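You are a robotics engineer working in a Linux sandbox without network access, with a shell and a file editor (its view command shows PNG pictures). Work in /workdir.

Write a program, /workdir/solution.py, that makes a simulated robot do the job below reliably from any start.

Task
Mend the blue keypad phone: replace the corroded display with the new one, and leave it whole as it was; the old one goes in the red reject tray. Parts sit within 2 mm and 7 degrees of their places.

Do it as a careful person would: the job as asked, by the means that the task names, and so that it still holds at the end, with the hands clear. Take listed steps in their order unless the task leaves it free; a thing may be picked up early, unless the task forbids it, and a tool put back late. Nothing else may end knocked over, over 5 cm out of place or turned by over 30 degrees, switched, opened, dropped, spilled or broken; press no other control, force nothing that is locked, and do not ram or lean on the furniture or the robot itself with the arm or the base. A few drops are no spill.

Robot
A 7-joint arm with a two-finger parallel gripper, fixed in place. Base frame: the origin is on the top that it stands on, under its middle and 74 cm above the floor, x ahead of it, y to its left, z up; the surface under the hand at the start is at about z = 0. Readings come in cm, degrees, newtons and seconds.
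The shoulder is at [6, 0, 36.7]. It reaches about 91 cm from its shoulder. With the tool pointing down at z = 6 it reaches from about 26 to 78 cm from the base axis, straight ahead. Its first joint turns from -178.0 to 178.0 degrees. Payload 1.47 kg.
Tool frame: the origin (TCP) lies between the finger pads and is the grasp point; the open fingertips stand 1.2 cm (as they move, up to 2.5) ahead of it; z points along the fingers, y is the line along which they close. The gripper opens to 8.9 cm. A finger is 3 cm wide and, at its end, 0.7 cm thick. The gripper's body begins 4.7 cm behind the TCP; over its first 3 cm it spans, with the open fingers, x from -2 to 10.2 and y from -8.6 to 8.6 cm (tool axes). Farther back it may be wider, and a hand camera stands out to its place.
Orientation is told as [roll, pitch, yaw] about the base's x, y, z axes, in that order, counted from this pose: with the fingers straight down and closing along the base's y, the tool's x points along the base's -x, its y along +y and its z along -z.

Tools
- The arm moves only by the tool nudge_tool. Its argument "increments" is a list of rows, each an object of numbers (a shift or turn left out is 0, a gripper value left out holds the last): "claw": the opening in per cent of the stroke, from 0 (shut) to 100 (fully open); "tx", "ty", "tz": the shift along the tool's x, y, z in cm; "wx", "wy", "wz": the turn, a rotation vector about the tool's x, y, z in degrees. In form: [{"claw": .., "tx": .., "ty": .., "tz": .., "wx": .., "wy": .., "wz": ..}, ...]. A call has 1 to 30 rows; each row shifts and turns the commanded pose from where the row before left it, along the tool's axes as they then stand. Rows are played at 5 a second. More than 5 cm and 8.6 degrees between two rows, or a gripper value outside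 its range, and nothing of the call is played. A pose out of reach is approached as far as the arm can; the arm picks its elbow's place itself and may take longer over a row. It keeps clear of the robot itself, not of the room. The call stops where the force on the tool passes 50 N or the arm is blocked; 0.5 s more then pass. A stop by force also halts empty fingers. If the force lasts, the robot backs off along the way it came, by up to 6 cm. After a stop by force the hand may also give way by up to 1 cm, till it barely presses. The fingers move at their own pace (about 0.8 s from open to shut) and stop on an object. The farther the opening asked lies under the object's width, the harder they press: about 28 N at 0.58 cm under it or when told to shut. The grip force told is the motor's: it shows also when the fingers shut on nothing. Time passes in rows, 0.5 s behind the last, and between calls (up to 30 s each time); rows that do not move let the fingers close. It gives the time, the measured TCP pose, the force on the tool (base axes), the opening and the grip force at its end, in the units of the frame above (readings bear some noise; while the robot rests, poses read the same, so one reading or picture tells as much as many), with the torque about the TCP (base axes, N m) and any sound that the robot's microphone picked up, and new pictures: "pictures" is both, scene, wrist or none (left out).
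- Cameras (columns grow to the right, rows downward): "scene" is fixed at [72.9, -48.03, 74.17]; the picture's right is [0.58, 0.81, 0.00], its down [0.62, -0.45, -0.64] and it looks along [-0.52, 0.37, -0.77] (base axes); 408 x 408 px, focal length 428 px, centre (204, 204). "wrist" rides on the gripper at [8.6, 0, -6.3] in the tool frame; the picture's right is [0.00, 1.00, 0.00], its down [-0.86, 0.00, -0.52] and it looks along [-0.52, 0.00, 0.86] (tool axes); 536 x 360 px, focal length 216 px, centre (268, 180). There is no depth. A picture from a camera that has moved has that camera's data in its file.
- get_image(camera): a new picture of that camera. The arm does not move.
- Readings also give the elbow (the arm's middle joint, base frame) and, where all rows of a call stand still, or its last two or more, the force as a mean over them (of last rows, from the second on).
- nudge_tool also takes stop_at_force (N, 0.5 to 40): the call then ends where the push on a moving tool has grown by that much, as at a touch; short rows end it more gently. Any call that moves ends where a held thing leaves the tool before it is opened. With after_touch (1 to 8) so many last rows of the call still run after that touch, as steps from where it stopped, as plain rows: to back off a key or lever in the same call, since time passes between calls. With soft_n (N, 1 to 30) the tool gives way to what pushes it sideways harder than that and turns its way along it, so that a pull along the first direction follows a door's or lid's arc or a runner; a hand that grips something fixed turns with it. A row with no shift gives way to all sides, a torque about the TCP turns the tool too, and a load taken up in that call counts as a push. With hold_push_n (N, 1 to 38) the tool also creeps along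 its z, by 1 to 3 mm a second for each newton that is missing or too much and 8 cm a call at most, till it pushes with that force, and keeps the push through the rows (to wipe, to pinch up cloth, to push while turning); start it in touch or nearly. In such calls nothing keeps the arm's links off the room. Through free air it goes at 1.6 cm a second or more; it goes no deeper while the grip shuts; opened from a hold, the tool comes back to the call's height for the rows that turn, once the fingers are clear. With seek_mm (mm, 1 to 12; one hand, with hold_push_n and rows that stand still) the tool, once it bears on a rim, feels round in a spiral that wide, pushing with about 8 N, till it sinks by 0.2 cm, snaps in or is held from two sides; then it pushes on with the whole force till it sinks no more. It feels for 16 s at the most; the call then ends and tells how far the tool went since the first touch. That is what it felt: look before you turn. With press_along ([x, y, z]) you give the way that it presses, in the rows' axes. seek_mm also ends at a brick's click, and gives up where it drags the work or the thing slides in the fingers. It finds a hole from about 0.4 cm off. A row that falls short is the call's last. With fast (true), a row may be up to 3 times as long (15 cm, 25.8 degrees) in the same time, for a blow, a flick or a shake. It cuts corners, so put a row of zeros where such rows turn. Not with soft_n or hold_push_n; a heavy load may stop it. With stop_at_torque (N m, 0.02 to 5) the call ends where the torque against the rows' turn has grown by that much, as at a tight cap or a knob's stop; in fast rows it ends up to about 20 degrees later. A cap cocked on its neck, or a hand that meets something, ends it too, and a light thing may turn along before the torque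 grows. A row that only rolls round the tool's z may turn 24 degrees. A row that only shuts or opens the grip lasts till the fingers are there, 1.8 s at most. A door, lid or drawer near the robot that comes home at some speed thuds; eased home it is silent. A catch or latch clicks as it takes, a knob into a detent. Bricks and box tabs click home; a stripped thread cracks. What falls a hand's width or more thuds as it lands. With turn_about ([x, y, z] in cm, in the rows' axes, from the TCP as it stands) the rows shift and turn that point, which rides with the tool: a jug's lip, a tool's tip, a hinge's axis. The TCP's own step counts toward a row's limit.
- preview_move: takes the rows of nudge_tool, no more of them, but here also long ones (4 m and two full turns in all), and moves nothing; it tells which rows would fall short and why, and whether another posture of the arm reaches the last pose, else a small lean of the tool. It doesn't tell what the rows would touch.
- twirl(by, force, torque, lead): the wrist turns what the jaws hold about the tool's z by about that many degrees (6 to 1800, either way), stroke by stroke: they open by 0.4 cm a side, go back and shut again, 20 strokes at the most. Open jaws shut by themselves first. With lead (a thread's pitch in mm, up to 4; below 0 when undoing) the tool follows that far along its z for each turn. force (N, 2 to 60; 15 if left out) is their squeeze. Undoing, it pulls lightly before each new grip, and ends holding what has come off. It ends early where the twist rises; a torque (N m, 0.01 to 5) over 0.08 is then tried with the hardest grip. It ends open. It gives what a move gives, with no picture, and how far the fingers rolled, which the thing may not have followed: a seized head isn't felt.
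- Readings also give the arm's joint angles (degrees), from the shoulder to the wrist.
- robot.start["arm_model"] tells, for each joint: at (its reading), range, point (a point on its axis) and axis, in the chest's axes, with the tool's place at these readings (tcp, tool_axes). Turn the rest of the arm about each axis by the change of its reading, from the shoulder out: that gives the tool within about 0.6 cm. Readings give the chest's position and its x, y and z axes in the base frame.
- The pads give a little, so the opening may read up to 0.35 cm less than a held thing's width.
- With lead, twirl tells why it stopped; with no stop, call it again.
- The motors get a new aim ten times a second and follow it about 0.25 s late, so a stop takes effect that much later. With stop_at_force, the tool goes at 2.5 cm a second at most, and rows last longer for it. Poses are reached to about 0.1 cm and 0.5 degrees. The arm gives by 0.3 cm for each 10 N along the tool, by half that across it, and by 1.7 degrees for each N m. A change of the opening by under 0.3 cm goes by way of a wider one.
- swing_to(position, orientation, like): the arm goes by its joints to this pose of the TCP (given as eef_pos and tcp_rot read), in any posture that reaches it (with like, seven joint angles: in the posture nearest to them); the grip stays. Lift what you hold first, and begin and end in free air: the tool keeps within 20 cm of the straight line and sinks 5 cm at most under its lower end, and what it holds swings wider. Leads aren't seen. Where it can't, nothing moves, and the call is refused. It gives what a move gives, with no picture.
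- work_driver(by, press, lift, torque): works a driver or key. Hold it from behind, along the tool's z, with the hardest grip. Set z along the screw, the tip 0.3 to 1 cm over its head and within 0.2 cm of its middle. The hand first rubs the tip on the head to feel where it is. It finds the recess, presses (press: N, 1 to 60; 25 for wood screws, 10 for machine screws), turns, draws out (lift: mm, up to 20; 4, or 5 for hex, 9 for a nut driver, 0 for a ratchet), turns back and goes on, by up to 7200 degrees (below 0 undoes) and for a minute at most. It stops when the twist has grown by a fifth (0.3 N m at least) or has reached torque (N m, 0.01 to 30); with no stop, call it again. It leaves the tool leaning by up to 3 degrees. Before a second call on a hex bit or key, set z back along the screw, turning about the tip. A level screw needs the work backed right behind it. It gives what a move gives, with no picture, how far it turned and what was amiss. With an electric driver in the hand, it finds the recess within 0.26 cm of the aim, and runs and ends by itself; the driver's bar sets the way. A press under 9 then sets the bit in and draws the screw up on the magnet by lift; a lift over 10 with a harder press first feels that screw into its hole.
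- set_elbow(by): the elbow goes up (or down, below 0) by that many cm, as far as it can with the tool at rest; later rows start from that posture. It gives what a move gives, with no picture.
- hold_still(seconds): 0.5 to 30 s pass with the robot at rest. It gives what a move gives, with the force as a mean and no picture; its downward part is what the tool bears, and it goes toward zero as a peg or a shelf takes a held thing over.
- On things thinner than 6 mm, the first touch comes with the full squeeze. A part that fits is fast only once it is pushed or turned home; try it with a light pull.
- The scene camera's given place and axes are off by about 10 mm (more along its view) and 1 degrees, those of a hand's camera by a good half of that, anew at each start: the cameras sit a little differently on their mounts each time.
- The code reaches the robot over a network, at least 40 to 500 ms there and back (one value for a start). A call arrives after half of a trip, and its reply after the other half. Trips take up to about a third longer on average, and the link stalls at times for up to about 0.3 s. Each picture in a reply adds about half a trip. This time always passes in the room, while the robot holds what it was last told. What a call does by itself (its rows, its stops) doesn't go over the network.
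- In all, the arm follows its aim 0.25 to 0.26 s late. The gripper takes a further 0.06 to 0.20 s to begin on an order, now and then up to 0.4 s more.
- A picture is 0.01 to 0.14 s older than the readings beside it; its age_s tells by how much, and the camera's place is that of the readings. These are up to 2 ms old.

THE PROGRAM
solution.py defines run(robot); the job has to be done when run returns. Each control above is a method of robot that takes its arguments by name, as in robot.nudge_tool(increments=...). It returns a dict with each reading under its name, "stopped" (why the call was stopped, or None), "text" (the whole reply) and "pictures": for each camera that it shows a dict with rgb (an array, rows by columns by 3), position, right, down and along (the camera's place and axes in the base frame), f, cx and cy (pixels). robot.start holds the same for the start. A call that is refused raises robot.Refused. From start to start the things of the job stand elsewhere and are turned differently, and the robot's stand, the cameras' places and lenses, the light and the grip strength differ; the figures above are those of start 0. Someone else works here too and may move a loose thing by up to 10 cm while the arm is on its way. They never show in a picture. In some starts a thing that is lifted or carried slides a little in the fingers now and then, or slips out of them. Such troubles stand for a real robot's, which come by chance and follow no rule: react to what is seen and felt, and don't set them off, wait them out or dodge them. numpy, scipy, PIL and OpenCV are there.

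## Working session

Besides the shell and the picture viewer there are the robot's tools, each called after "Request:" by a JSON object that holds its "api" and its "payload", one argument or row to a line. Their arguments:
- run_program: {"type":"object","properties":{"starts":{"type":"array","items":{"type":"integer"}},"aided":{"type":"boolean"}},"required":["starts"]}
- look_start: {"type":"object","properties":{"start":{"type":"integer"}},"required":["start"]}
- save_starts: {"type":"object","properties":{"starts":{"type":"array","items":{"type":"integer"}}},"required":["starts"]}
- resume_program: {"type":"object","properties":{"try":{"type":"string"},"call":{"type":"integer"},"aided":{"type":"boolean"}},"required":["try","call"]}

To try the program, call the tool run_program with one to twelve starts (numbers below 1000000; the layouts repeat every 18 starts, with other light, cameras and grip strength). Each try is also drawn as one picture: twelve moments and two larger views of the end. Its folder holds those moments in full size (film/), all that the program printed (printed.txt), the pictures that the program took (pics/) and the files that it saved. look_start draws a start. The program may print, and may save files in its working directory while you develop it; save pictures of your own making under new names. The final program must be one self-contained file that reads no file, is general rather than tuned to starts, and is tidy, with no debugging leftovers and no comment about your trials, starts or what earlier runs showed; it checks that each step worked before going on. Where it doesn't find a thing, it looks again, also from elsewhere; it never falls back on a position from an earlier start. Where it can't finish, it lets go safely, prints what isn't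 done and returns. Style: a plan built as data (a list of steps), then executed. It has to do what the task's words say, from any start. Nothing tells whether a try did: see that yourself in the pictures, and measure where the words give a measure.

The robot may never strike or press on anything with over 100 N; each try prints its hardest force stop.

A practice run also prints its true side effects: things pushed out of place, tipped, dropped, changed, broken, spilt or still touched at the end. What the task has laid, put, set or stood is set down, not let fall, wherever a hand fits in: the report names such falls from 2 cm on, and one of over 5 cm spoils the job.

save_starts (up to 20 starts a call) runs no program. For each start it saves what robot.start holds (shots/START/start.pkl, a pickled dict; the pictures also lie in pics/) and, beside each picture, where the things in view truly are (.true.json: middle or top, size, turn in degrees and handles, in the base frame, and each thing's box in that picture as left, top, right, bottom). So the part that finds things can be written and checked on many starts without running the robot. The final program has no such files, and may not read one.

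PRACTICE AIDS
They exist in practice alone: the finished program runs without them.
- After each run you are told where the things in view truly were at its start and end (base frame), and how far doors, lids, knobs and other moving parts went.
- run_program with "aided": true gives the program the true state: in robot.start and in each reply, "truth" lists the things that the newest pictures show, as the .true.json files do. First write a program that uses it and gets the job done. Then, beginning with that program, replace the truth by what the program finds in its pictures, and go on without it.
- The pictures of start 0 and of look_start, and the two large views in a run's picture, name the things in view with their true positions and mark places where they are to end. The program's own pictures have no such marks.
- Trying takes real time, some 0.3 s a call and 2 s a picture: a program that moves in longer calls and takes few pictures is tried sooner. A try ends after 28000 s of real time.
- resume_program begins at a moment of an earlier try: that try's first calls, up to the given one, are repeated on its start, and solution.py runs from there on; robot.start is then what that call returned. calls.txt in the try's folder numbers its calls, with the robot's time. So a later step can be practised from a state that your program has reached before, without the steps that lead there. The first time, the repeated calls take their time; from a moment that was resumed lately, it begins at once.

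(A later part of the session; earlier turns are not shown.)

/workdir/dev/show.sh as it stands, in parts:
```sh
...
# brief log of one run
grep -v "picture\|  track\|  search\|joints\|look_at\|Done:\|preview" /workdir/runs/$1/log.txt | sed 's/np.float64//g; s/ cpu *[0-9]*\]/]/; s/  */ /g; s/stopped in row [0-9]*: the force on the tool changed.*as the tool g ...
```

Request:
{"api": "run_program", "payload": {
  "starts": [159,160,161,162,163,164,165,166,167,168,169,170],
  "aided": true
}}

```text
start 159: the program ran to its end; ended at 469 s after 309 calls; force stops 0; side effects: none; picture: runs/061_start159/film.png
truly, at the start (base frame, cm): new display middle [1.2, -18.1, 1.6], turned 132.0 degrees; phone fascia middle [17.7, -24.7, 2.2], turned 135.0 degrees; grey inner housing middle [17.7, -24.7, 2.7], turned 135.0 degrees; blue battery cover middle [17.7, -24.7, 3.7], turned 135.0 degrees; tray top [36.6, -41.1, 0.4], turned 151.0 degrees; leaflet middle [1.9, -40.4, 13.3], turned 135.0 degrees; red reject tray middle [36.6, -41.1, 1.0], turned 151.0 degrees; small parts board middle [1.2, -18.1, 0.7], turned 132.0 degrees
truly, at the end (base frame, cm): grey inner housing middle [17.7, -24.7, 2.7], turned 135.0 degrees; blue battery cover middle [17.7, -24.7, 3.7], turned 135.0 degrees; corroded display middle [34.9, -40.4, 0.7], turned 130.0 degrees; tray top [36.6, -41.1, 0.4], turned 151.0 degrees; leaflet middle [1.9, -40.4, 13.3], turned 135.0 degrees; small parts board middle [1.2, -18.1, 0.7], turned 132.0 degrees; red reject tray middle [36.6, -41.1, 1.0], turned 151.0 degrees
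Done: find the phone.
Done: measure the phone and the room around it.
Done: find the new display.
Done: find the reject tray.
Done: take off the battery cover.
Done: take out the inner housing with the battery.
Done: lift out the circuit board.
Trying again: the part slipped out of the fingers.
Done: put the corroded display in the reject tray.
Done: seat the new display.
Done: put the circuit board back on its pins.
Done: snap the inner housing back.
Trying again: the battery cover is not where it was.
Done: snap the battery cover back.
Done: move the hand clear.

start 160: the program ran to its end; ended at 356 s after 275 calls; force stops 0; side effects: none; picture: runs/061_start160/film.png
truly, at the start (base frame, cm): new display middle [56.5, 7.8, 1.6], turned -32.0 degrees; phone fascia middle [35.0, 10.0, 2.2], turned 0.0 degrees; grey inner housing middle [35.0, 10.0, 2.7], turned 0.0 degrees; blue battery cover middle [35.0, 10.0, 3.7], turned 0.0 degrees; tray top [16.5, 14.2, 0.4], turned 15.0 degrees; leaflet middle [35.0, 32.4, 13.3], turned 0.0 degrees; red reject tray middle [16.5, 14.2, 1.0], turned 15.0 degrees
truly, at the end (base frame, cm): phone fascia middle [35.0, 10.0, 2.2], turned 0.0 degrees; grey inner housing middle [35.0, 10.0, 2.7], turned 0.0 degrees; blue battery cover middle [35.0, 10.0, 3.7], turned 0.0 degrees; corroded display middle [16.3, 14.5, 0.7], turned 15.0 degrees; tray top [16.5, 14.2, 0.4], turned 15.0 degrees; leaflet middle [35.0, 32.4, 13.3], turned 0.0 degrees; red reject tray middle [16.5, 14.2, 1.0], turned 15.0 degrees; small parts board middle [56.5, 7.8, 0.7], turned -32.0 degrees
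Done: find the phone.
Done: measure the phone and the room around it.
Done: find the new display.
Done: find the reject tray.
Done: take off the battery cover.
Done: take out the inner housing with the battery.
Done: lift out the circuit board.
Done: put the corroded display in the reject tray.
Done: seat the new display.
Done: put the circuit board back on its pins.
Done: snap the inner housing back.
Done: snap the battery cover back.
Done: move the hand clear.

start 161: the program ran to its end; ended at 453 s after 310 calls; force stops 0; side effects: none; picture: runs/061_start161/film.png
truly, at the start (base frame, cm): new display middle [16.7, -5.6, 1.6], turned -141.0 degrees; grey inner housing middle [30.0, -5.0, 2.7], turned 180.0 degrees; blue battery cover middle [30.0, -5.0, 3.7], turned 180.0 degrees; tray top [52.8, 1.4, 0.4], turned -145.0 degrees; red reject tray middle [52.8, 1.4, 1.0], turned -145.0 degrees
truly, at the end (base frame, cm): grey inner housing middle [30.0, -5.0, 2.7], turned -180.0 degrees; blue battery cover middle [30.0, -5.0, 3.7], turned 180.0 degrees; corroded display middle [52.7, 1.4, 0.7], turned -174.0 degrees; tray top [52.8, 1.3, 0.4], turned -145.0 degrees; leaflet middle [29.9, -27.0, 13.3], turned 179.0 degrees; small parts board middle [16.6, -5.6, 0.7], turned -141.0 degrees; red reject tray middle [52.8, 1.3, 1.0], turned -145.0 degrees
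Done: find the phone.
Done: measure the phone and the room around it.
Done: find the new display.
Done: find the reject tray.
Done: take off the battery cover.
Done: take out the inner housing with the battery.
Done: lift out the circuit board.
Done: put the corroded display in the reject tray.
Trying again: the new display is not where it was.
Done: seat the new display.
Done: put the circuit board back on its pins.
Done: snap the inner housing back.
Done: snap the battery cover back.
Done: move the hand clear.

start 162: the program ran to its end; ended at 872 s after 678 calls; force stops 0; side effects: none; picture: runs/061_start162/film.png
truly, at the start (base frame, cm): new display middle [54.2, -9.5, 1.6], turned 17.0 degrees; phone fascia middle [35.0, -10.0, 2.2], turned 0.0 degrees; grey inner housing middle [35.0, -10.0, 2.7], turned 0.0 degrees; blue battery cover middle [35.0, -10.0, 3.7], turned 0.0 degrees; tray top [16.5, -15.5, 0.4], turned -7.0 degrees; red reject tray middle [16.5, -15.5, 1.0], turned -7.0 degrees
truly, at the end (base frame, cm): purple keypad-phone battery middle [36.8, -10.0, 3.7], turned 0.0 degrees; phone fascia middle [35.0, -10.0, 2.2], turned 0.0 degrees; grey inner housing middle [35.0, -10.0, 2.8], turned 0.0 degrees; blue battery cover middle [51.4, -20.4, 0.4], turned 0.0 degrees; corroded display middle [16.3, -15.7, 0.7], turned -7.0 degrees; tray top [16.5, -15.5, 0.4], turned -7.0 degrees; leaflet middle [36.0, 11.2, 13.3], turned 0.0 degrees; small parts board middle [54.2, -9.5, 0.7], turned 17.0 degrees; red reject tray middle [16.5, -15.5, 1.0], turned -7.0 degrees
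truly, parts that move: door lever turns from 0 (shut) to 40 (open) degrees: -0 at the start, -0 to -0 on the way, -0 at the end
Done: find the phone.
Done: measure the phone and the room around it.
Done: find the new display.
Done: find the reject tray.
Done: take off the battery cover.
Done: take out the inner housing with the battery.
Done: lift out the circuit board.
Done: put the corroded display in the reject tray.
Trying again: the part slipped out of the fingers.
Done: seat the new display.
Done: put the circuit board back on its pins.
Trying again: the inner housing does not lie in its seat.
Trying again: the inner housing does not lie in its seat.
Trying again: the inner housing does not lie in its seat.
Trying again: the inner housing does not lie in its seat.
Trying again: the inner housing does not lie in its seat.
Trying again: the inner housing does not lie in its seat.
Trying again: the inner housing does not lie in its seat.
Trying again: the inner housing does not lie in its seat.
Trying again: the inner housing does not lie in its seat.
Trying again: the inner housing does not lie in its seat.
Trying again: the inner housing does not lie in its seat.
Stopped: the inner housing does not lie in its seat.
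Not done: snap the inner housing back; snap the battery cover back; move the hand clear.

start 163: the program ran to its end; ended at 435 s after 284 calls; force stops 0; side effects: none; picture: runs/061_start163/film.png
truly, at the start (base frame, cm): new display middle [6.0, -16.9, 1.6], turned 163.0 degrees; phone fascia middle [17.7, -24.7, 2.2], turned 135.0 degrees; grey inner housing middle [17.7, -24.7, 2.7], turned 135.0 degrees; blue battery cover middle [17.7, -24.7, 3.7], turned 135.0 degrees; tray top [33.6, -44.7, 0.4], turned 114.0 degrees; red reject tray middle [33.6, -44.7, 1.0], turned 114.0 degrees
truly, at the end (base frame, cm): phone fascia middle [17.7, -24.7, 2.2], turned 135.0 degrees; grey inner housing middle [17.7, -24.7, 2.7], turned 135.0 degrees; blue battery cover middle [17.7, -24.7, 3.7], turned 135.0 degrees; corroded display middle [33.7, -44.8, 0.7], turned 144.0 degrees; tray top [33.6, -44.7, 0.4], turned 114.0 degrees; small parts board middle [6.0, -16.9, 0.7], turned 163.0 degrees; leaflet middle [1.9, -40.6, 13.3], turned 135.0 degrees; red reject tray middle [33.6, -44.7, 1.0], turned 114.0 degrees
Done: find the phone.
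Done: measure the phone and the room around it.
Done: find the new display.
Done: find the reject tray.
Done: take off the battery cover.
Done: take out the inner housing with the battery.
Done: lift out the circuit board.
Done: put the corroded display in the reject tray.
Trying again: the fingers did not close on the new display.
Done: seat the new display.
Done: put the circuit board back on its pins.
Done: snap the inner housing back.
Done: snap the battery cover back.
Done: move the hand clear.

start 164: the program ran to its end; ended at 463 s after 283 calls; force stops 0; side effects: none; picture: runs/061_start164/film.png
truly, at the start (base frame, cm): new display middle [-7.5, -15.8, 1.6], turned 146.0 degrees; phone fascia middle [10.6, -24.7, 2.2], turned 135.0 degrees; grey inner housing middle [10.6, -24.7, 2.7], turned 135.0 degrees; blue battery cover middle [10.6, -24.7, 3.7], turned 135.0 degrees; tray top [23.9, -41.2, 0.4], turned 167.0 degrees; leaflet middle [-3.8, -41.8, 13.3], turned 135.0 degrees; red reject tray middle [23.9, -41.2, 1.0], turned 167.0 degrees; small parts board middle [-7.5, -15.8, 0.7], turned 146.0 degrees
truly, at the end (base frame, cm): phone fascia middle [10.6, -24.7, 2.2], turned 135.0 degrees; grey inner housing middle [10.6, -24.7, 2.7], turned 135.0 degrees; blue battery cover middle [10.6, -24.7, 3.7], turned 135.0 degrees; corroded display middle [23.9, -41.3, 0.7], turned 136.0 degrees; tray top [23.9, -41.2, 0.4], turned 167.0 degrees; leaflet middle [-3.8, -41.8, 13.3], turned 135.0 degrees; red reject tray middle [23.9, -41.2, 1.0], turned 167.0 degrees; small parts board middle [-7.5, -15.8, 0.7], turned 146.0 degrees
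Done: find the phone.
Done: measure the phone and the room around it.
Done: find the new display.
Done: find the reject tray.
Done: take off the battery cover.
Done: take out the inner housing with the battery.
Done: lift out the circuit board.
Done: put the corroded display in the reject tray.
Done: seat the new display.
Done: put the circuit board back on its pins.
Done: snap the inner housing back.
Done: snap the battery cover back.
Done: move the hand clear.

start 165: the program ran to its end; ended at 386 s after 280 calls; force stops 0; side effects: none; picture: runs/061_start165/film.png
truly, at the start (base frame, cm): new display middle [-4.5, -16.7, 1.6], turned 120.0 degrees; blue battery cover middle [10.6, -24.7, 3.7], turned 135.0 degrees; tray top [25.2, -35.2, 0.4], turned 106.0 degrees; red reject tray middle [25.2, -35.2, 1.0], turned 106.0 degrees; leaflet middle [-4.4, -40.3, 13.3], turned 135.0 degrees
truly, at the end (base frame, cm): phone fascia middle [10.6, -24.7, 2.2], turned 135.0 degrees; grey inner housing middle [10.6, -24.7, 2.7], turned 135.0 degrees; blue battery cover middle [10.6, -24.7, 3.7], turned 135.0 degrees; corroded display middle [25.2, -35.2, 0.7], turned 136.0 degrees; tray top [25.3, -35.3, 0.4], turned 106.0 degrees; leaflet middle [-4.4, -40.3, 13.3], turned 135.0 degrees; red reject tray middle [25.3, -35.3, 1.0], turned 106.0 degrees; small parts board middle [-4.5, -16.7, 0.7], turned 120.0 degrees
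Done: find the phone.
Done: measure the phone and the room around it.
Done: find the new display.
Done: find the reject tray.
Done: take off the battery cover.
Done: take out the inner housing with the battery.
Done: lift out the circuit board.
Done: put the corroded display in the reject tray.
Done: seat the new display.
Done: put the circuit board back on its pins.
Done: snap the inner housing back.
Done: snap the battery cover back.
Done: move the hand clear.

start 166: the program ran to its end; ended at 496 s after 361 calls; force stops 0; side effects: none; picture: runs/061_start166/film.png
truly, at the start (base frame, cm): grey inner housing middle [25.0, -10.0, 2.7], turned 180.0 degrees; blue battery cover middle [25.0, -10.0, 3.7], turned 180.0 degrees; tray top [49.4, -13.5, 0.4], turned 162.0 degrees; red reject tray middle [49.4, -13.5, 1.0], turned 162.0 degrees; leaflet middle [25.7, -32.0, 13.3], turned 178.0 degrees
truly, at the end (base frame, cm): phone fascia middle [25.0, -10.0, 2.2], turned 180.0 degrees; grey inner housing middle [25.0, -10.0, 2.7], turned -180.0 degrees; blue battery cover middle [25.0, -10.0, 3.7], turned -180.0 degrees; corroded display middle [49.5, -13.6, 0.7], turned -167.0 degrees; tray top [49.4, -13.5, 0.4], turned 162.0 degrees; leaflet middle [25.7, -32.0, 13.3], turned 178.0 degrees; red reject tray middle [49.4, -13.5, 1.0], turned 162.0 degrees; small parts board middle [7.0, -16.1, 0.7], turned 178.0 degrees
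Done: find the phone.
Done: measure the phone and the room around it.
Done: find the new display.
Done: find the reject tray.
Done: take off the battery cover.
Done: take out the inner housing with the battery.
Done: lift out the circuit board.
Done: put the corroded display in the reject tray.
Trying again: the new display is not where it was.
Done: seat the new display.
Done: put the circuit board back on its pins.
Done: snap the inner housing back.
Done: snap the battery cover back.
Done: move the hand clear.

start 167: the program ran to its end; ended at 462 s after 331 calls; force stops 0; side effects: none; picture: runs/061_start167/film.png
truly, at the start (base frame, cm): new display middle [-5.2, -16.7, 1.6], turned 108.0 degrees; grey inner housing middle [10.6, -24.7, 2.7], turned 135.0 degrees; blue battery cover middle [10.6, -24.7, 3.7], turned 135.0 degrees; tray top [26.2, -40.6, 0.4], turned 173.0 degrees; leaflet middle [-3.4, -41.3, 13.3], turned 136.0 degrees; small parts board middle [-5.2, -16.7, 0.7], turned 108.0 degrees
truly, at the end (base frame, cm): phone fascia middle [10.6, -24.7, 2.2], turned 135.0 degrees; grey inner housing middle [10.6, -24.7, 2.7], turned 135.0 degrees; blue battery cover middle [10.6, -24.7, 3.7], turned 134.0 degrees; corroded display middle [26.2, -40.5, 0.7], turned 143.0 degrees; tray top [26.2, -40.6, 0.4], turned 173.0 degrees; leaflet middle [-3.4, -41.3, 13.3], turned 136.0 degrees; small parts board middle [-5.2, -16.7, 0.7], turned 108.0 degrees; red reject tray middle [26.2, -40.6, 1.0], turned 173.0 degrees
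Done: find the phone.
Done: measure the phone and the room around it.
Done: find the new display.
Done: find the reject tray.
Done: take off the battery cover.
Done: take out the inner housing with the battery.
Done: lift out the circuit board.
Done: put the corroded display in the reject tray.
Done: seat the new display.
Done: put the circuit board back on its pins.
Done: snap the inner housing back.
Trying again: the part slipped out of the fingers.
Done: snap the battery cover back.
Done: move the hand clear.

start 168: the program ran to its end; ended at 454 s after 265 calls; force stops 0; side effects: none; picture: runs/061_start168/film.png
truly, at the start (base frame, cm): new display middle [20.7, -2.5, 1.6], turned -123.0 degrees; phone fascia middle [24.7, 10.6, 2.2], turned -135.0 degrees; grey inner housing middle [24.7, 10.6, 2.7], turned -135.0 degrees; blue battery cover middle [24.7, 10.6, 3.7], turned -135.0 degrees; tray top [37.9, 19.9, 0.4], turned -143.0 degrees; leaflet middle [40.6, -5.2, 13.3], turned -135.0 degrees; small parts board middle [20.7, -2.5, 0.7], turned -123.0 degrees; red reject tray middle [37.9, 19.9, 1.0], turned -143.0 degrees
truly, at the end (base frame, cm): phone fascia middle [24.7, 10.6, 2.2], turned -135.0 degrees; grey inner housing middle [24.7, 10.6, 2.7], turned -135.0 degrees; blue battery cover middle [24.7, 10.6, 3.7], turned -135.0 degrees; corroded display middle [37.9, 19.9, 0.7], turned -143.0 degrees; tray top [37.9, 19.9, 0.4], turned -143.0 degrees; red reject tray middle [37.9, 19.9, 1.0], turned -143.0 degrees; leaflet middle [40.6, -5.2, 13.3], turned -135.0 degrees; small parts board middle [20.7, -2.5, 0.7], turned -123.0 degrees
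Done: find the phone.
Done: measure the phone and the room around it.
Done: find the new display.
Done: find the reject tray.
Done: take off the battery cover.
Done: take out the inner housing with the battery.
Done: lift out the circuit board.
Done: put the corroded display in the reject tray.
Done: seat the new display.
Done: put the circuit board back on its pins.
Done: snap the inner housing back.
Done: snap the battery cover back.
Done: move the hand clear.

start 169: the program ran to its end; ended at 664 s after 712 calls; force stops 0; side effects: none; picture: runs/061_start169/film.png
truly, at the start (base frame, cm): new display middle [-2.7, -19.6, 1.6], turned 163.0 degrees; phone fascia middle [10.6, -24.7, 2.2], turned 135.0 degrees; grey inner housing middle [10.6, -24.7, 2.7], turned 135.0 degrees; blue battery cover middle [10.6, -24.7, 3.7], turned 135.0 degrees; tray top [27.5, -44.9, 0.4], turned 123.0 degrees; leaflet middle [0.2, -44.7, 13.3], turned 135.0 degrees; small parts board middle [-2.7, -19.6, 0.7], turned 163.0 degrees; red reject tray middle [27.5, -44.9, 1.0], turned 123.0 degrees
truly, at the end (base frame, cm): phone fascia middle [10.6, -24.7, 2.2], turned 135.0 degrees; grey inner housing middle [10.6, -24.7, 2.7], turned 135.0 degrees; blue battery cover middle [10.6, -24.7, 3.7], turned 135.0 degrees; corroded display middle [27.7, -44.9, 0.7], turned 123.0 degrees; tray top [27.5, -44.8, 0.4], turned 123.0 degrees; leaflet middle [0.2, -44.7, 13.3], turned 135.0 degrees; small parts board middle [-2.7, -19.6, 0.7], turned 163.0 degrees; red reject tray middle [27.5, -44.8, 1.0], turned 123.0 degrees
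Done: find the phone.
Done: measure the phone and the room around it.
Done: find the new display.
Done: find the reject tray.
Done: take off the battery cover.
Done: take out the inner housing with the battery.
Done: lift out the circuit board.
Done: put the corroded display in the reject tray.
Trying again: the fingers did not get down beside the new display.
Trying again: the fingers did not get down beside the new display.
Done: seat the new display.
Done: put the circuit board back on its pins.
Done: snap the inner housing back.
Done: snap the battery cover back.
Done: move the hand clear.

start 170: the program ran to its end; ended at 388 s after 269 calls; force stops 0; side effects: none; picture: runs/061_start170/film.png
truly, at the start (base frame, cm): new display middle [6.2, -16.9, 1.6], turned 99.0 degrees; phone fascia middle [17.7, -24.7, 2.2], turned 135.0 degrees; grey inner housing middle [17.7, -24.7, 2.7], turned 135.0 degrees; blue battery cover middle [17.7, -24.7, 3.7], turned 135.0 degrees; tray top [28.2, -39.6, 0.4], turned 120.0 degrees; red reject tray middle [28.2, -39.6, 1.0], turned 120.0 degrees; leaflet middle [3.2, -41.7, 13.3], turned 134.0 degrees; small parts board middle [6.2, -16.9, 0.7], turned 99.0 degrees
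truly, at the end (base frame, cm): phone fascia middle [17.7, -24.7, 2.2], turned 135.0 degrees; grey inner housing middle [17.7, -24.7, 2.7], turned 135.0 degrees; blue battery cover middle [17.7, -24.7, 3.7], turned 135.0 degrees; corroded display middle [28.1, -39.7, 0.7], turned 150.0 degrees; tray top [28.2, -39.6, 0.4], turned 120.0 degrees; small parts board middle [6.2, -16.9, 0.7], turned 99.0 degrees; leaflet middle [3.2, -41.7, 13.3], turned 134.0 degrees; red reject tray middle [28.2, -39.6, 1.0], turned 120.0 degrees
Done: find the phone.
Done: measure the phone and the room around it.
Done: find the new display.
Done: find the reject tray.
Done: take off the battery cover.
Done: take out the inner housing with the battery.
Done: lift out the circuit board.
Done: put the corroded display in the reject tray.
Done: seat the new display.
Done: put the circuit board back on its pins.
Done: snap the inner housing back.
Done: snap the battery cover back.
Done: move the hand clear.
```

```bash
cd /workdir; grep -v "track\|search\|joints\|picture\|look_at\|preview\|ELBOW\|swing\|opening" runs/061_start162/log.txt | sed 's/cpu *[0-9]*//; s/  */ /g' | awk '/Done: take off/{f=1} f' | cut -c1-175 | head -125
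```

```text
[ 102 c 61 ] PRINT Done: take off the battery cover.
[ 102 c 61 ] choose inner housing OnTable ((5.4, 0.4, 0, 0.0, False, 0, 0, False, 0.0), 6.4, 'psi 19', 'OnTable')
[ 106 c 64 ] noted inner housing (0.00 0.07 1.90 yaw 0.1 tilt 0.0) TRUE (-0.02 0.02 1.90 yaw -0.3 tilt 0)
[ 110 c 66 ] feel False F 2.5 miss [0.03 0.06 0.14] None
[ 111 c 67 ] reach_in False [ 0.08 -0.06 0.01 -0.1 -0.3 -0.21]
[ 111 c 68 ] close_up [ 0.02 -0.07 0.01 -0. 0.03 -0.06] vs seen False in tool [-0.05 -0.12 -2.61 0.1 -0.27 -0.27] w 6.4
[ 116 c 70 ] EVENT None ['heard: pop']
[ 125 c 75 ] carried to (-39.00 -10.50 0.00 yaw -70.0 tilt 0.0) at (-38.96 -10.52 3.13 yaw -70.1 tilt 0.4)
[ 128 c 76 ] feel True F 2.5 miss [0.11 0.07 0.07] (-38.89 -10.43 0.07 yaw -70.0 tilt 0.1)
[ 131 c 79 ] noted inner housing (-38.86 -10.40 0.00 yaw -69.9 tilt 0.0) TRUE (-38.88 -10.46 0.00 yaw -70.3 tilt 0)
[ 131 c 79 ] PRINT Done: take out the inner housing with the battery.
[ 133 c 80 ] choose circuit board OnBattery ((4.5, -0.35, 0, 0.0, False, 0, 0, False, 0.0), 5.5, 'psi 19', 'OnBattery')
[ 138 c 84 ] noted circuit board (0.04 0.04 2.50 yaw -0.0 tilt 0.0) TRUE (0.08 0.01 2.50 yaw -0.3 tilt 0)
[ 143 c 86 ] feel False F 2.5 miss [-0.04 0. 0.11] None
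[ 144 c 87 ] reach_in False [-0.07 -0.01 0.02 -0.1 0. -0.3 ]
[ 144 c 88 ] close_up [ 0.02 -0.02 0.01 0.01 0.06 0.01] vs seen False in tool [ 0.09 -0.03 -1.99 0.11 0.06 -0.29] w 5.55
[ 156 c 94 ] carried to (-38.24 -12.09 2.00 yaw -69.9 tilt 0.0) at (-38.19 -12.07 3.49 yaw -69.7 tilt 0.1)
[ 159 c 95 ] feel True F 2.5 miss [-0.03 0.01 0.03] (-38.28 -12.08 2.03 yaw -69.7 tilt 0.1)
[ 162 c 98 ] noted circuit board (-38.25 -12.05 2.00 yaw -69.9 tilt 0.0) TRUE (-38.29 -12.16 2.00 yaw -70.3 tilt 0)
[ 162 c 98 ] PRINT Done: lift out the circuit board.
[ 165 c 99 ] choose corroded display InTray ((3.8, 0.15, 0, 0, False, 0, 0, False, 0.0), 4.8, 'psi 21', 'InTray')
[ 170 c103 ] noted corroded display (-2.98 0.06 2.00 yaw -0.1 tilt 0.0) TRUE (-3.02 0.03 2.00 yaw -0.3 tilt 0)
[ 174 c105 ] feel False F 2.5 miss [0.05 0.07 0.12] None
[ 178 c109 ] reach_in False [ 0.06 -0.06 -0.04 0.1 0.2 -0.16]
[ 178 c110 ] close_up [ 0.02 -0.04 0. 0. 0.02 0.06] vs seen False in tool [-0.06 -0.1 -2.62 -0.1 0.22 -0.1 ] w 4.83
[ 187 c115 ] carried to (-18.52 -5.49 0.78 yaw -7.2 tilt 10.0) at (-18.37 -5.52 3.45 yaw -6.7 tilt 10.0)
[ 187 c116 ] noted reject tray (-18.63 -5.25 0.00 yaw -7.2 tilt 0.0) TRUE (-18.55 -5.38 0.00 yaw -7.3 tilt 0)
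[ 190 c117 ] feel True F 2.5 miss [-0.07 -0.06 -0.02] (-18.60 -5.57 0.76 yaw -7.2 tilt 10.1)
[ 193 c120 ] noted corroded display (-18.88 -5.51 0.67 yaw -7.1 tilt 9.4) TRUE (-18.75 -5.57 0.40 yaw -7.3 tilt 0)
[ 193 c120 ] PRINT Done: put the corroded display in the reject tray.
[ 193 c120 ] choose new display InPhone ((3.8, 0.15, 0, 0, False, 0, 0, False, 0.0), 4.8, 'psi 29', 'InPhone')
[ 201 c124 ] noted new display (19.12 0.40 1.27 yaw 17.6 tilt 0.0) TRUE (19.19 0.40 1.30 yaw 16.7 tilt 0)
[ 206 c126 ] feel False F 2.5 miss [0.01 0.05 0.15] None
[ 207 c127 ] reach_in False [ 0.01 -0.07 -0.01 0.3 0.2 -0.08]
[ 213 c131 ] EVENT stopped in row 7: the held thing left the tool; the commanded pose is now the measured one []
[ 216 c133 ] PRINT Trying again: the part slipped out of the fingers.
[ 224 c139 ] noted new display (9.92 -0.19 0.68 yaw -7.3 tilt 16.1) TRUE (9.88 -0.14 0.00 yaw -8.3 tilt 14)
[ 230 c140 ] choose new display InPhone ((3.8, 0.15, 0, 0, False, 0, 0, False, 0.0), 4.8, 'psi 8', 'OnTable')
[ 232 c143 ] noted new display (9.90 -0.18 0.64 yaw -7.5 tilt 14.9) TRUE (9.88 -0.14 0.00 yaw -8.3 tilt 14)
[ 237 c145 ] feel False F 2.5 miss [-0.05 0. -0.35] None
[ 245 c149 ] carried to (4.50 -9.00 0.00 yaw -0.0 tilt 0.0) at (4.38 -9.08 3.09 yaw 0.1 tilt 0.4)
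[ 248 c150 ] feel True F 2.5 miss [0.11 0.03 0.23] (4.60 -8.98 0.23 yaw -0.1 tilt 0.4)
[ 251 c153 ] noted new display (4.57 -9.01 0.00 yaw 0.3 tilt 0.0) TRUE (4.53 -9.01 0.00 yaw -0.3 tilt 0)
[ 251 c153 ] choose new display InPhone ((3.8, 0.15, 0, 0, False, 0, 0, False, 0.0), 4.8, 'psi 30', 'InPhone')
[ 255 c156 ] noted new display (4.57 -8.99 0.00 yaw 0.3 tilt 0.0) TRUE (4.53 -9.01 0.00 yaw -0.3 tilt 0)
[ 259 c158 ] feel False F 2.5 miss [-0.04 0.03 0.16] None
[ 262 c161 ] reach_in False [-0.03 -0.02 -0.01 -0.3 0.1 -0.1 ]
[ 269 c165 ] carried to (-3.00 0.00 2.00 yaw -0.0 tilt 0.0) at (-2.95 0.06 3.33 yaw -0.1 tilt 0.2)
[ 269 c166 ] close_up [ 0.01 -0.01 0. 0. 0.02 0.31] vs seen [0.02 0.03 1.33 0.2 0.1 0.22] in tool [ 0.04 -0.01 -2.59 0. 0.02 0.31] w 3.79
[ 276 c171 ] lined [ 0.01 0.02 -0.06 -0.1 -0. -0.08]
[ 277 c172 ] sink True F 2.5 z 4.67
[ 277 c172 ] miss [0.06 0.09 0.08] [ 0.06 0.01 0.08 -0.1 -0.1 -0.08]
[ 279 c174 ] close_up [ 0.01 0.02 0. -0. 0.03 0.11] vs seen [ 0.02 0.04 0.79 -0.1 -0.08 -0.08] in tool [ 0.05 0.02 -2.59 -0. 0.04 0.42] w 3.79
[ 283 c177 ] lined [-0.02 0.01 0.08 -0.1 0.02 0.02]
[ 285 c178 ] sink True F 2.5 z 4.66
[ 285 c178 ] miss [0.05 0.08 0.07] [ 0.05 0.01 0.07 -0.1 -0.08 0.02]
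[ 286 c180 ] close_up [-0.03 -0.02 0. -0. 0.03 0.01] vs seen [-0.04 -0. 0.74 -0.1 -0.05 -0.07] in tool [ 0.02 0. -2.59 -0. 0.07 0.43] w 3.79
[ 289 c182 ] lined [-0. -0.03 -0.04 -0.1 0.05 0.03]
[ 291 c183 ] sink True F 2.5 z 4.74
[ 291 c183 ] miss [0.15 0.16 0.15] [ 0.13 -0.05 0.15 -0.1 -0.05 -0.07]
[ 292 c185 ] close_up [-0.01 0.01 0. -0. 0.03 -0.04] vs seen [ 0.11 -0.06 0.9 -0.1 -0.02 -0.01] in tool [ 0.01 0.01 -2.59 -0. 0.1 0.39] w 3.79
[ 298 c189 ] lined [-0.01 0.02 0.04 -0.1 0.08 -0.01]
[ 300 c190 ] sink True F 2.5 z 4.64
[ 300 c190 ] miss [0.02 0.06 0.05] [-0.02 -0. 0.05 -0.1 -0.02 -0.01]
[ 301 c192 ] close_up [ 0.02 -0.03 0. 0. 0.01 0.23] vs seen [ 0.02 -0.03 0. 0. 0.01 0.23] in tool [ 0.04 -0.01 -2.64 0.1 0.14 0.13] w 4.79
[ 301 c192 ] miss [0.05 0. 0. ] [ 0.02 -0.03 0. 0. 0.01 0.23]
[ 303 c194 ] noted new display (-3.00 0.02 2.00 yaw 0.4 tilt 0.0) TRUE (-3.02 0.03 2.00 yaw -0.3 tilt 0)
[ 303 c194 ] PRINT Done: seat the new display.
[ 305 c195 ] choose circuit board InPhone ((4.5, -0.35, 0, 0.0, False, 0, 0, False, 0.0), 5.5, 'psi 43', 'InPhone')
[ 310 c199 ] noted circuit board (-38.25 -12.08 2.00 yaw -69.8 tilt 0.0) TRUE (-38.29 -12.16 2.00 yaw -70.3 tilt 0)
[ 314 c201 ] feel False F 2.5 miss [0.03 0.12 0.2 ] None
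[ 318 c205 ] reach_in False [-0.09 -0.07 0.05 0.1 -0.1 -0.2 ]
[ 329 c211 ] carried to (0.00 0.00 2.50 yaw -0.0 tilt 0.0) at (0.07 0.02 3.48 yaw -0.1 tilt 0.3)
[ 329 c212 ] close_up [-0.03 -0.01 -0. 0. -0.02 0.37] vs seen [-0.02 -0.01 0.97 0.29 -0.08 0.26] in tool [ 0.07 -0.01 -1.97 0. -0.02 0.37] w 4.47
[ 337 c218 ] lined [-0. 0. 0.06 -0.21 0.12 0.26]
[ 338 c219 ] sink True F 2.5 z 4.64
[ 338 c219 ] miss [0.05 0.18 0.16] [ 0.01 -0.02 0.16 -0.21 0.12 0.26]
[ 340 c221 ] close_up [ 0.02 0. 0. 0. -0.02 -0.01] vs seen [ 0.03 0.02 0.89 -0.2 0.1 0.25] in tool [ 0.09 -0.01 -1.97 0. -0.04 0.36] w 4.47
[ 343 c223 ] lined [ 0.01 0.02 0.02 -0.2 0.1 -0.25]
[ 345 c224 ] sink True F 2.5 z 4.48
[ 345 c224 ] miss [ 0.05 0.02 -0. ] [ 0.03 -0.01 -0. -0.2 0.1 -0.25]
[ 346 c226 ] close_up [ 0. 0.01 0.01 0. 0.05 -0.21] vs seen [ 0. 0.01 0.01 0. 0.05 -0.21] in tool [ 0.06 0.02 -1.95 0.21 -0.1 0.4 ] w 5.51
[ 346 c226 ] miss [0.03 0.01 0.01] [ 0. 0.01 0.01 0. 0.05 -0.21]
[ 349 c228 ] noted circuit board (0.07 0.03 2.50 yaw -0.3 tilt 0.0) TRUE (0.08 0.01 2.50 yaw -0.3 tilt 0)
[ 349 c228 ] PRINT Done: put the circuit board back on its pins.
[ 351 c229 ] choose inner housing InPhone ((5.4, 0.4, 0, 0.0, False, 0, 0, False, 0.0), 6.4, 'psi 46', 'InPhone')
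[ 356 c233 ] noted inner housing (-38.88 -10.45 0.00 yaw -70.0 tilt 0.0) TRUE (-38.88 -10.46 0.00 yaw -70.3 tilt 0)
[ 360 c235 ] feel False F 2.5 miss [ 0.04 -0.05 0.1 ] None
[ 361 c236 ] reach_in False [ 0.08 -0.02 0.01 0.1 0.1 0.05]
[ 372 c242 ] carried to (0.00 0.00 1.90 yaw -0.0 tilt 0.0) at (-0.06 -0.01 3.74 yaw 0.2 tilt 0.1)
[ 372 c243 ] close_up [ 0.18 -0.06 -0. 0.01 0.02 -0.54] vs seen [ 0.1 -0.08 1.83 0.11 0.09 -0.38] in tool [ 0.1 -0.06 -2.62 0.01 0.02 -0.54] w 5.41
[ 378 c247 ] lined [ 0. -0.01 0.02 0.01 -0.41 0.12]
[ 380 c248 ] sink True F 2.5 z 4.99
[ 380 c248 ] miss [0.14 0.53 0.47] [ 0.13 0. 0.46 0.02 -0.61 0.12]
[ 382 c250 ] close_up [-0.01 -0.03 -0. 0. 0.02 -0.06] vs seen [-0.03 -0.02 1.62 0.02 -0.39 0.06] in tool [ 0.09 -0.09 -2.62 0.01 0.04 -0.6 ] w 5.41
[ 385 c252 ] lined [ 0.02 0.01 0.05 0.11 0.01 -0.04]
[ 387 c253 ] sink True F 2.5 z 5.05
[ 387 c253 ] miss [0.06 0.53 0.52] [ 0.05 -0.01 0.52 0.11 0.01 0.06]
[ 389 c255 ] close_up [ 0.01 -0.01 -0. 0. 0.02 0.01] vs seen [0.07 0.04 1.66 0.12 0.03 0.07] in tool [ 0.09 -0.1 -2.62 0.02 0.05 -0.59] w 5.41
[ 397 c261 ] lined [ 0.01 0.02 -0.03 -0.28 0.22 -0.42]
[ 400 c262 ] sink True F 2.5 z 5.04
[ 400 c262 ] miss [0.18 0.53 0.51] [ 0.12 0.05 0.51 -0.28 0.12 -0.53]
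[ 402 c264 ] close_up [ 0. 0.02 -0. 0. 0.01 -0.03] vs seen [ 0.05 0.03 1.77 -0.28 0.23 -0.45] in tool [ 0.09 -0.08 -2.62 0.02 0.06 -0.62] w 5.41
[ 404 c266 ] lined [0.06 0.04 0.16 0.12 0.04 0.05]
[ 407 c267 ] sink True F 2.5 z 5.03
[ 407 c267 ] miss [0.04 0.51 0.5 ] [ 0.01 -0.04 0.5 0.12 0.04 0.05]
[ 409 c269 ] close_up [-0.19 0.04 -0.17 -0.5 2.12 0.99] vs seen [-0.33 0.1 1.53 -0.28 2.26 1.04] in tool [-0.09 -0.04 -2.8 -0.47 2.19 0.37] w 5.41
[ 414 c273 ] lined [ 0.03 0.01 0.02 -0.27 -0.24 0.13]
[ 417 c274 ] sink True F 2.5 z 4.82
[ 417 c274 ] miss [0.1 0.14 0.12] [ 0.06 0.05 0.12 -0.37 -0.14 0.13]
[ 419 c275 ] sink True F 12 z 4.81
[ 420 c277 ] close_up [-0.01 0.04 0.01 0.01 -0. 0.1 ] vs seen [-0.01 0.04 0.01 0.01 -0. 0.1 ] in tool [-0.17 -0.04 -2.65 -0.39 2.43 0.42] w 6.46
[ 420 c277 ] miss [0.06 0.01 0.01] [-0.01 0.04 0.01 0.01 -0. 0.1 ]
[ 423 c279 ] noted inner housing (0.06 0.04 1.90 yaw 0.1 tilt 0.0) TRUE (-0.02 0.02 2.00 yaw -0.3 tilt 0)
[ 430 c282 ] feel True F 20 miss [-0.01 -0.02 0.13] None
[ 433 c283 ] feel True F 32 miss [-0.03 -0.06 0.1 ] None
[ 434 c284 ] pressed False
[ 435 c285 ] PRINT Trying again: the inner housing does not lie in its seat.
[ 437 c286 ] choose inner housing InPhone ((5.4, 0.4, 0, 0.0, False, 0, 0, False, 0.0), 6.4, 'psi 19', 'InPhone')
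[ 438 c289 ] noted inner housing (-0.01 0.03 1.90 yaw -0.1 tilt 0.0) TRUE (-0.02 0.02 2.00 yaw -0.3 tilt 0)
[ 442 c291 ] feel False F 2.5 miss [-0.01 -0.01 0.07] None
[ 444 c292 ] reach_in False [-0. -0.01 0.02 0.1 0.4 0.17]
[ 450 c296 ] carried to (0.00 0.00 1.90 yaw -0.0 tilt 0.0) at (0.01 -0.05 3.73 yaw -0.2 tilt 0.3)
[ 450 c297 ] close_up [-0.04 -0. 0.01 0.01 -0.01 -0.22] vs seen [-0.05 -0.06 1.83 0.32 0.06 -0.46] in tool [-0.04 -0. -2.6 0.01 -0.01 -0.22] w 5.4
[ 453 c299 ] lined [ 0. -0.01 -0.04 -0.49 0.26 -0.06]
```

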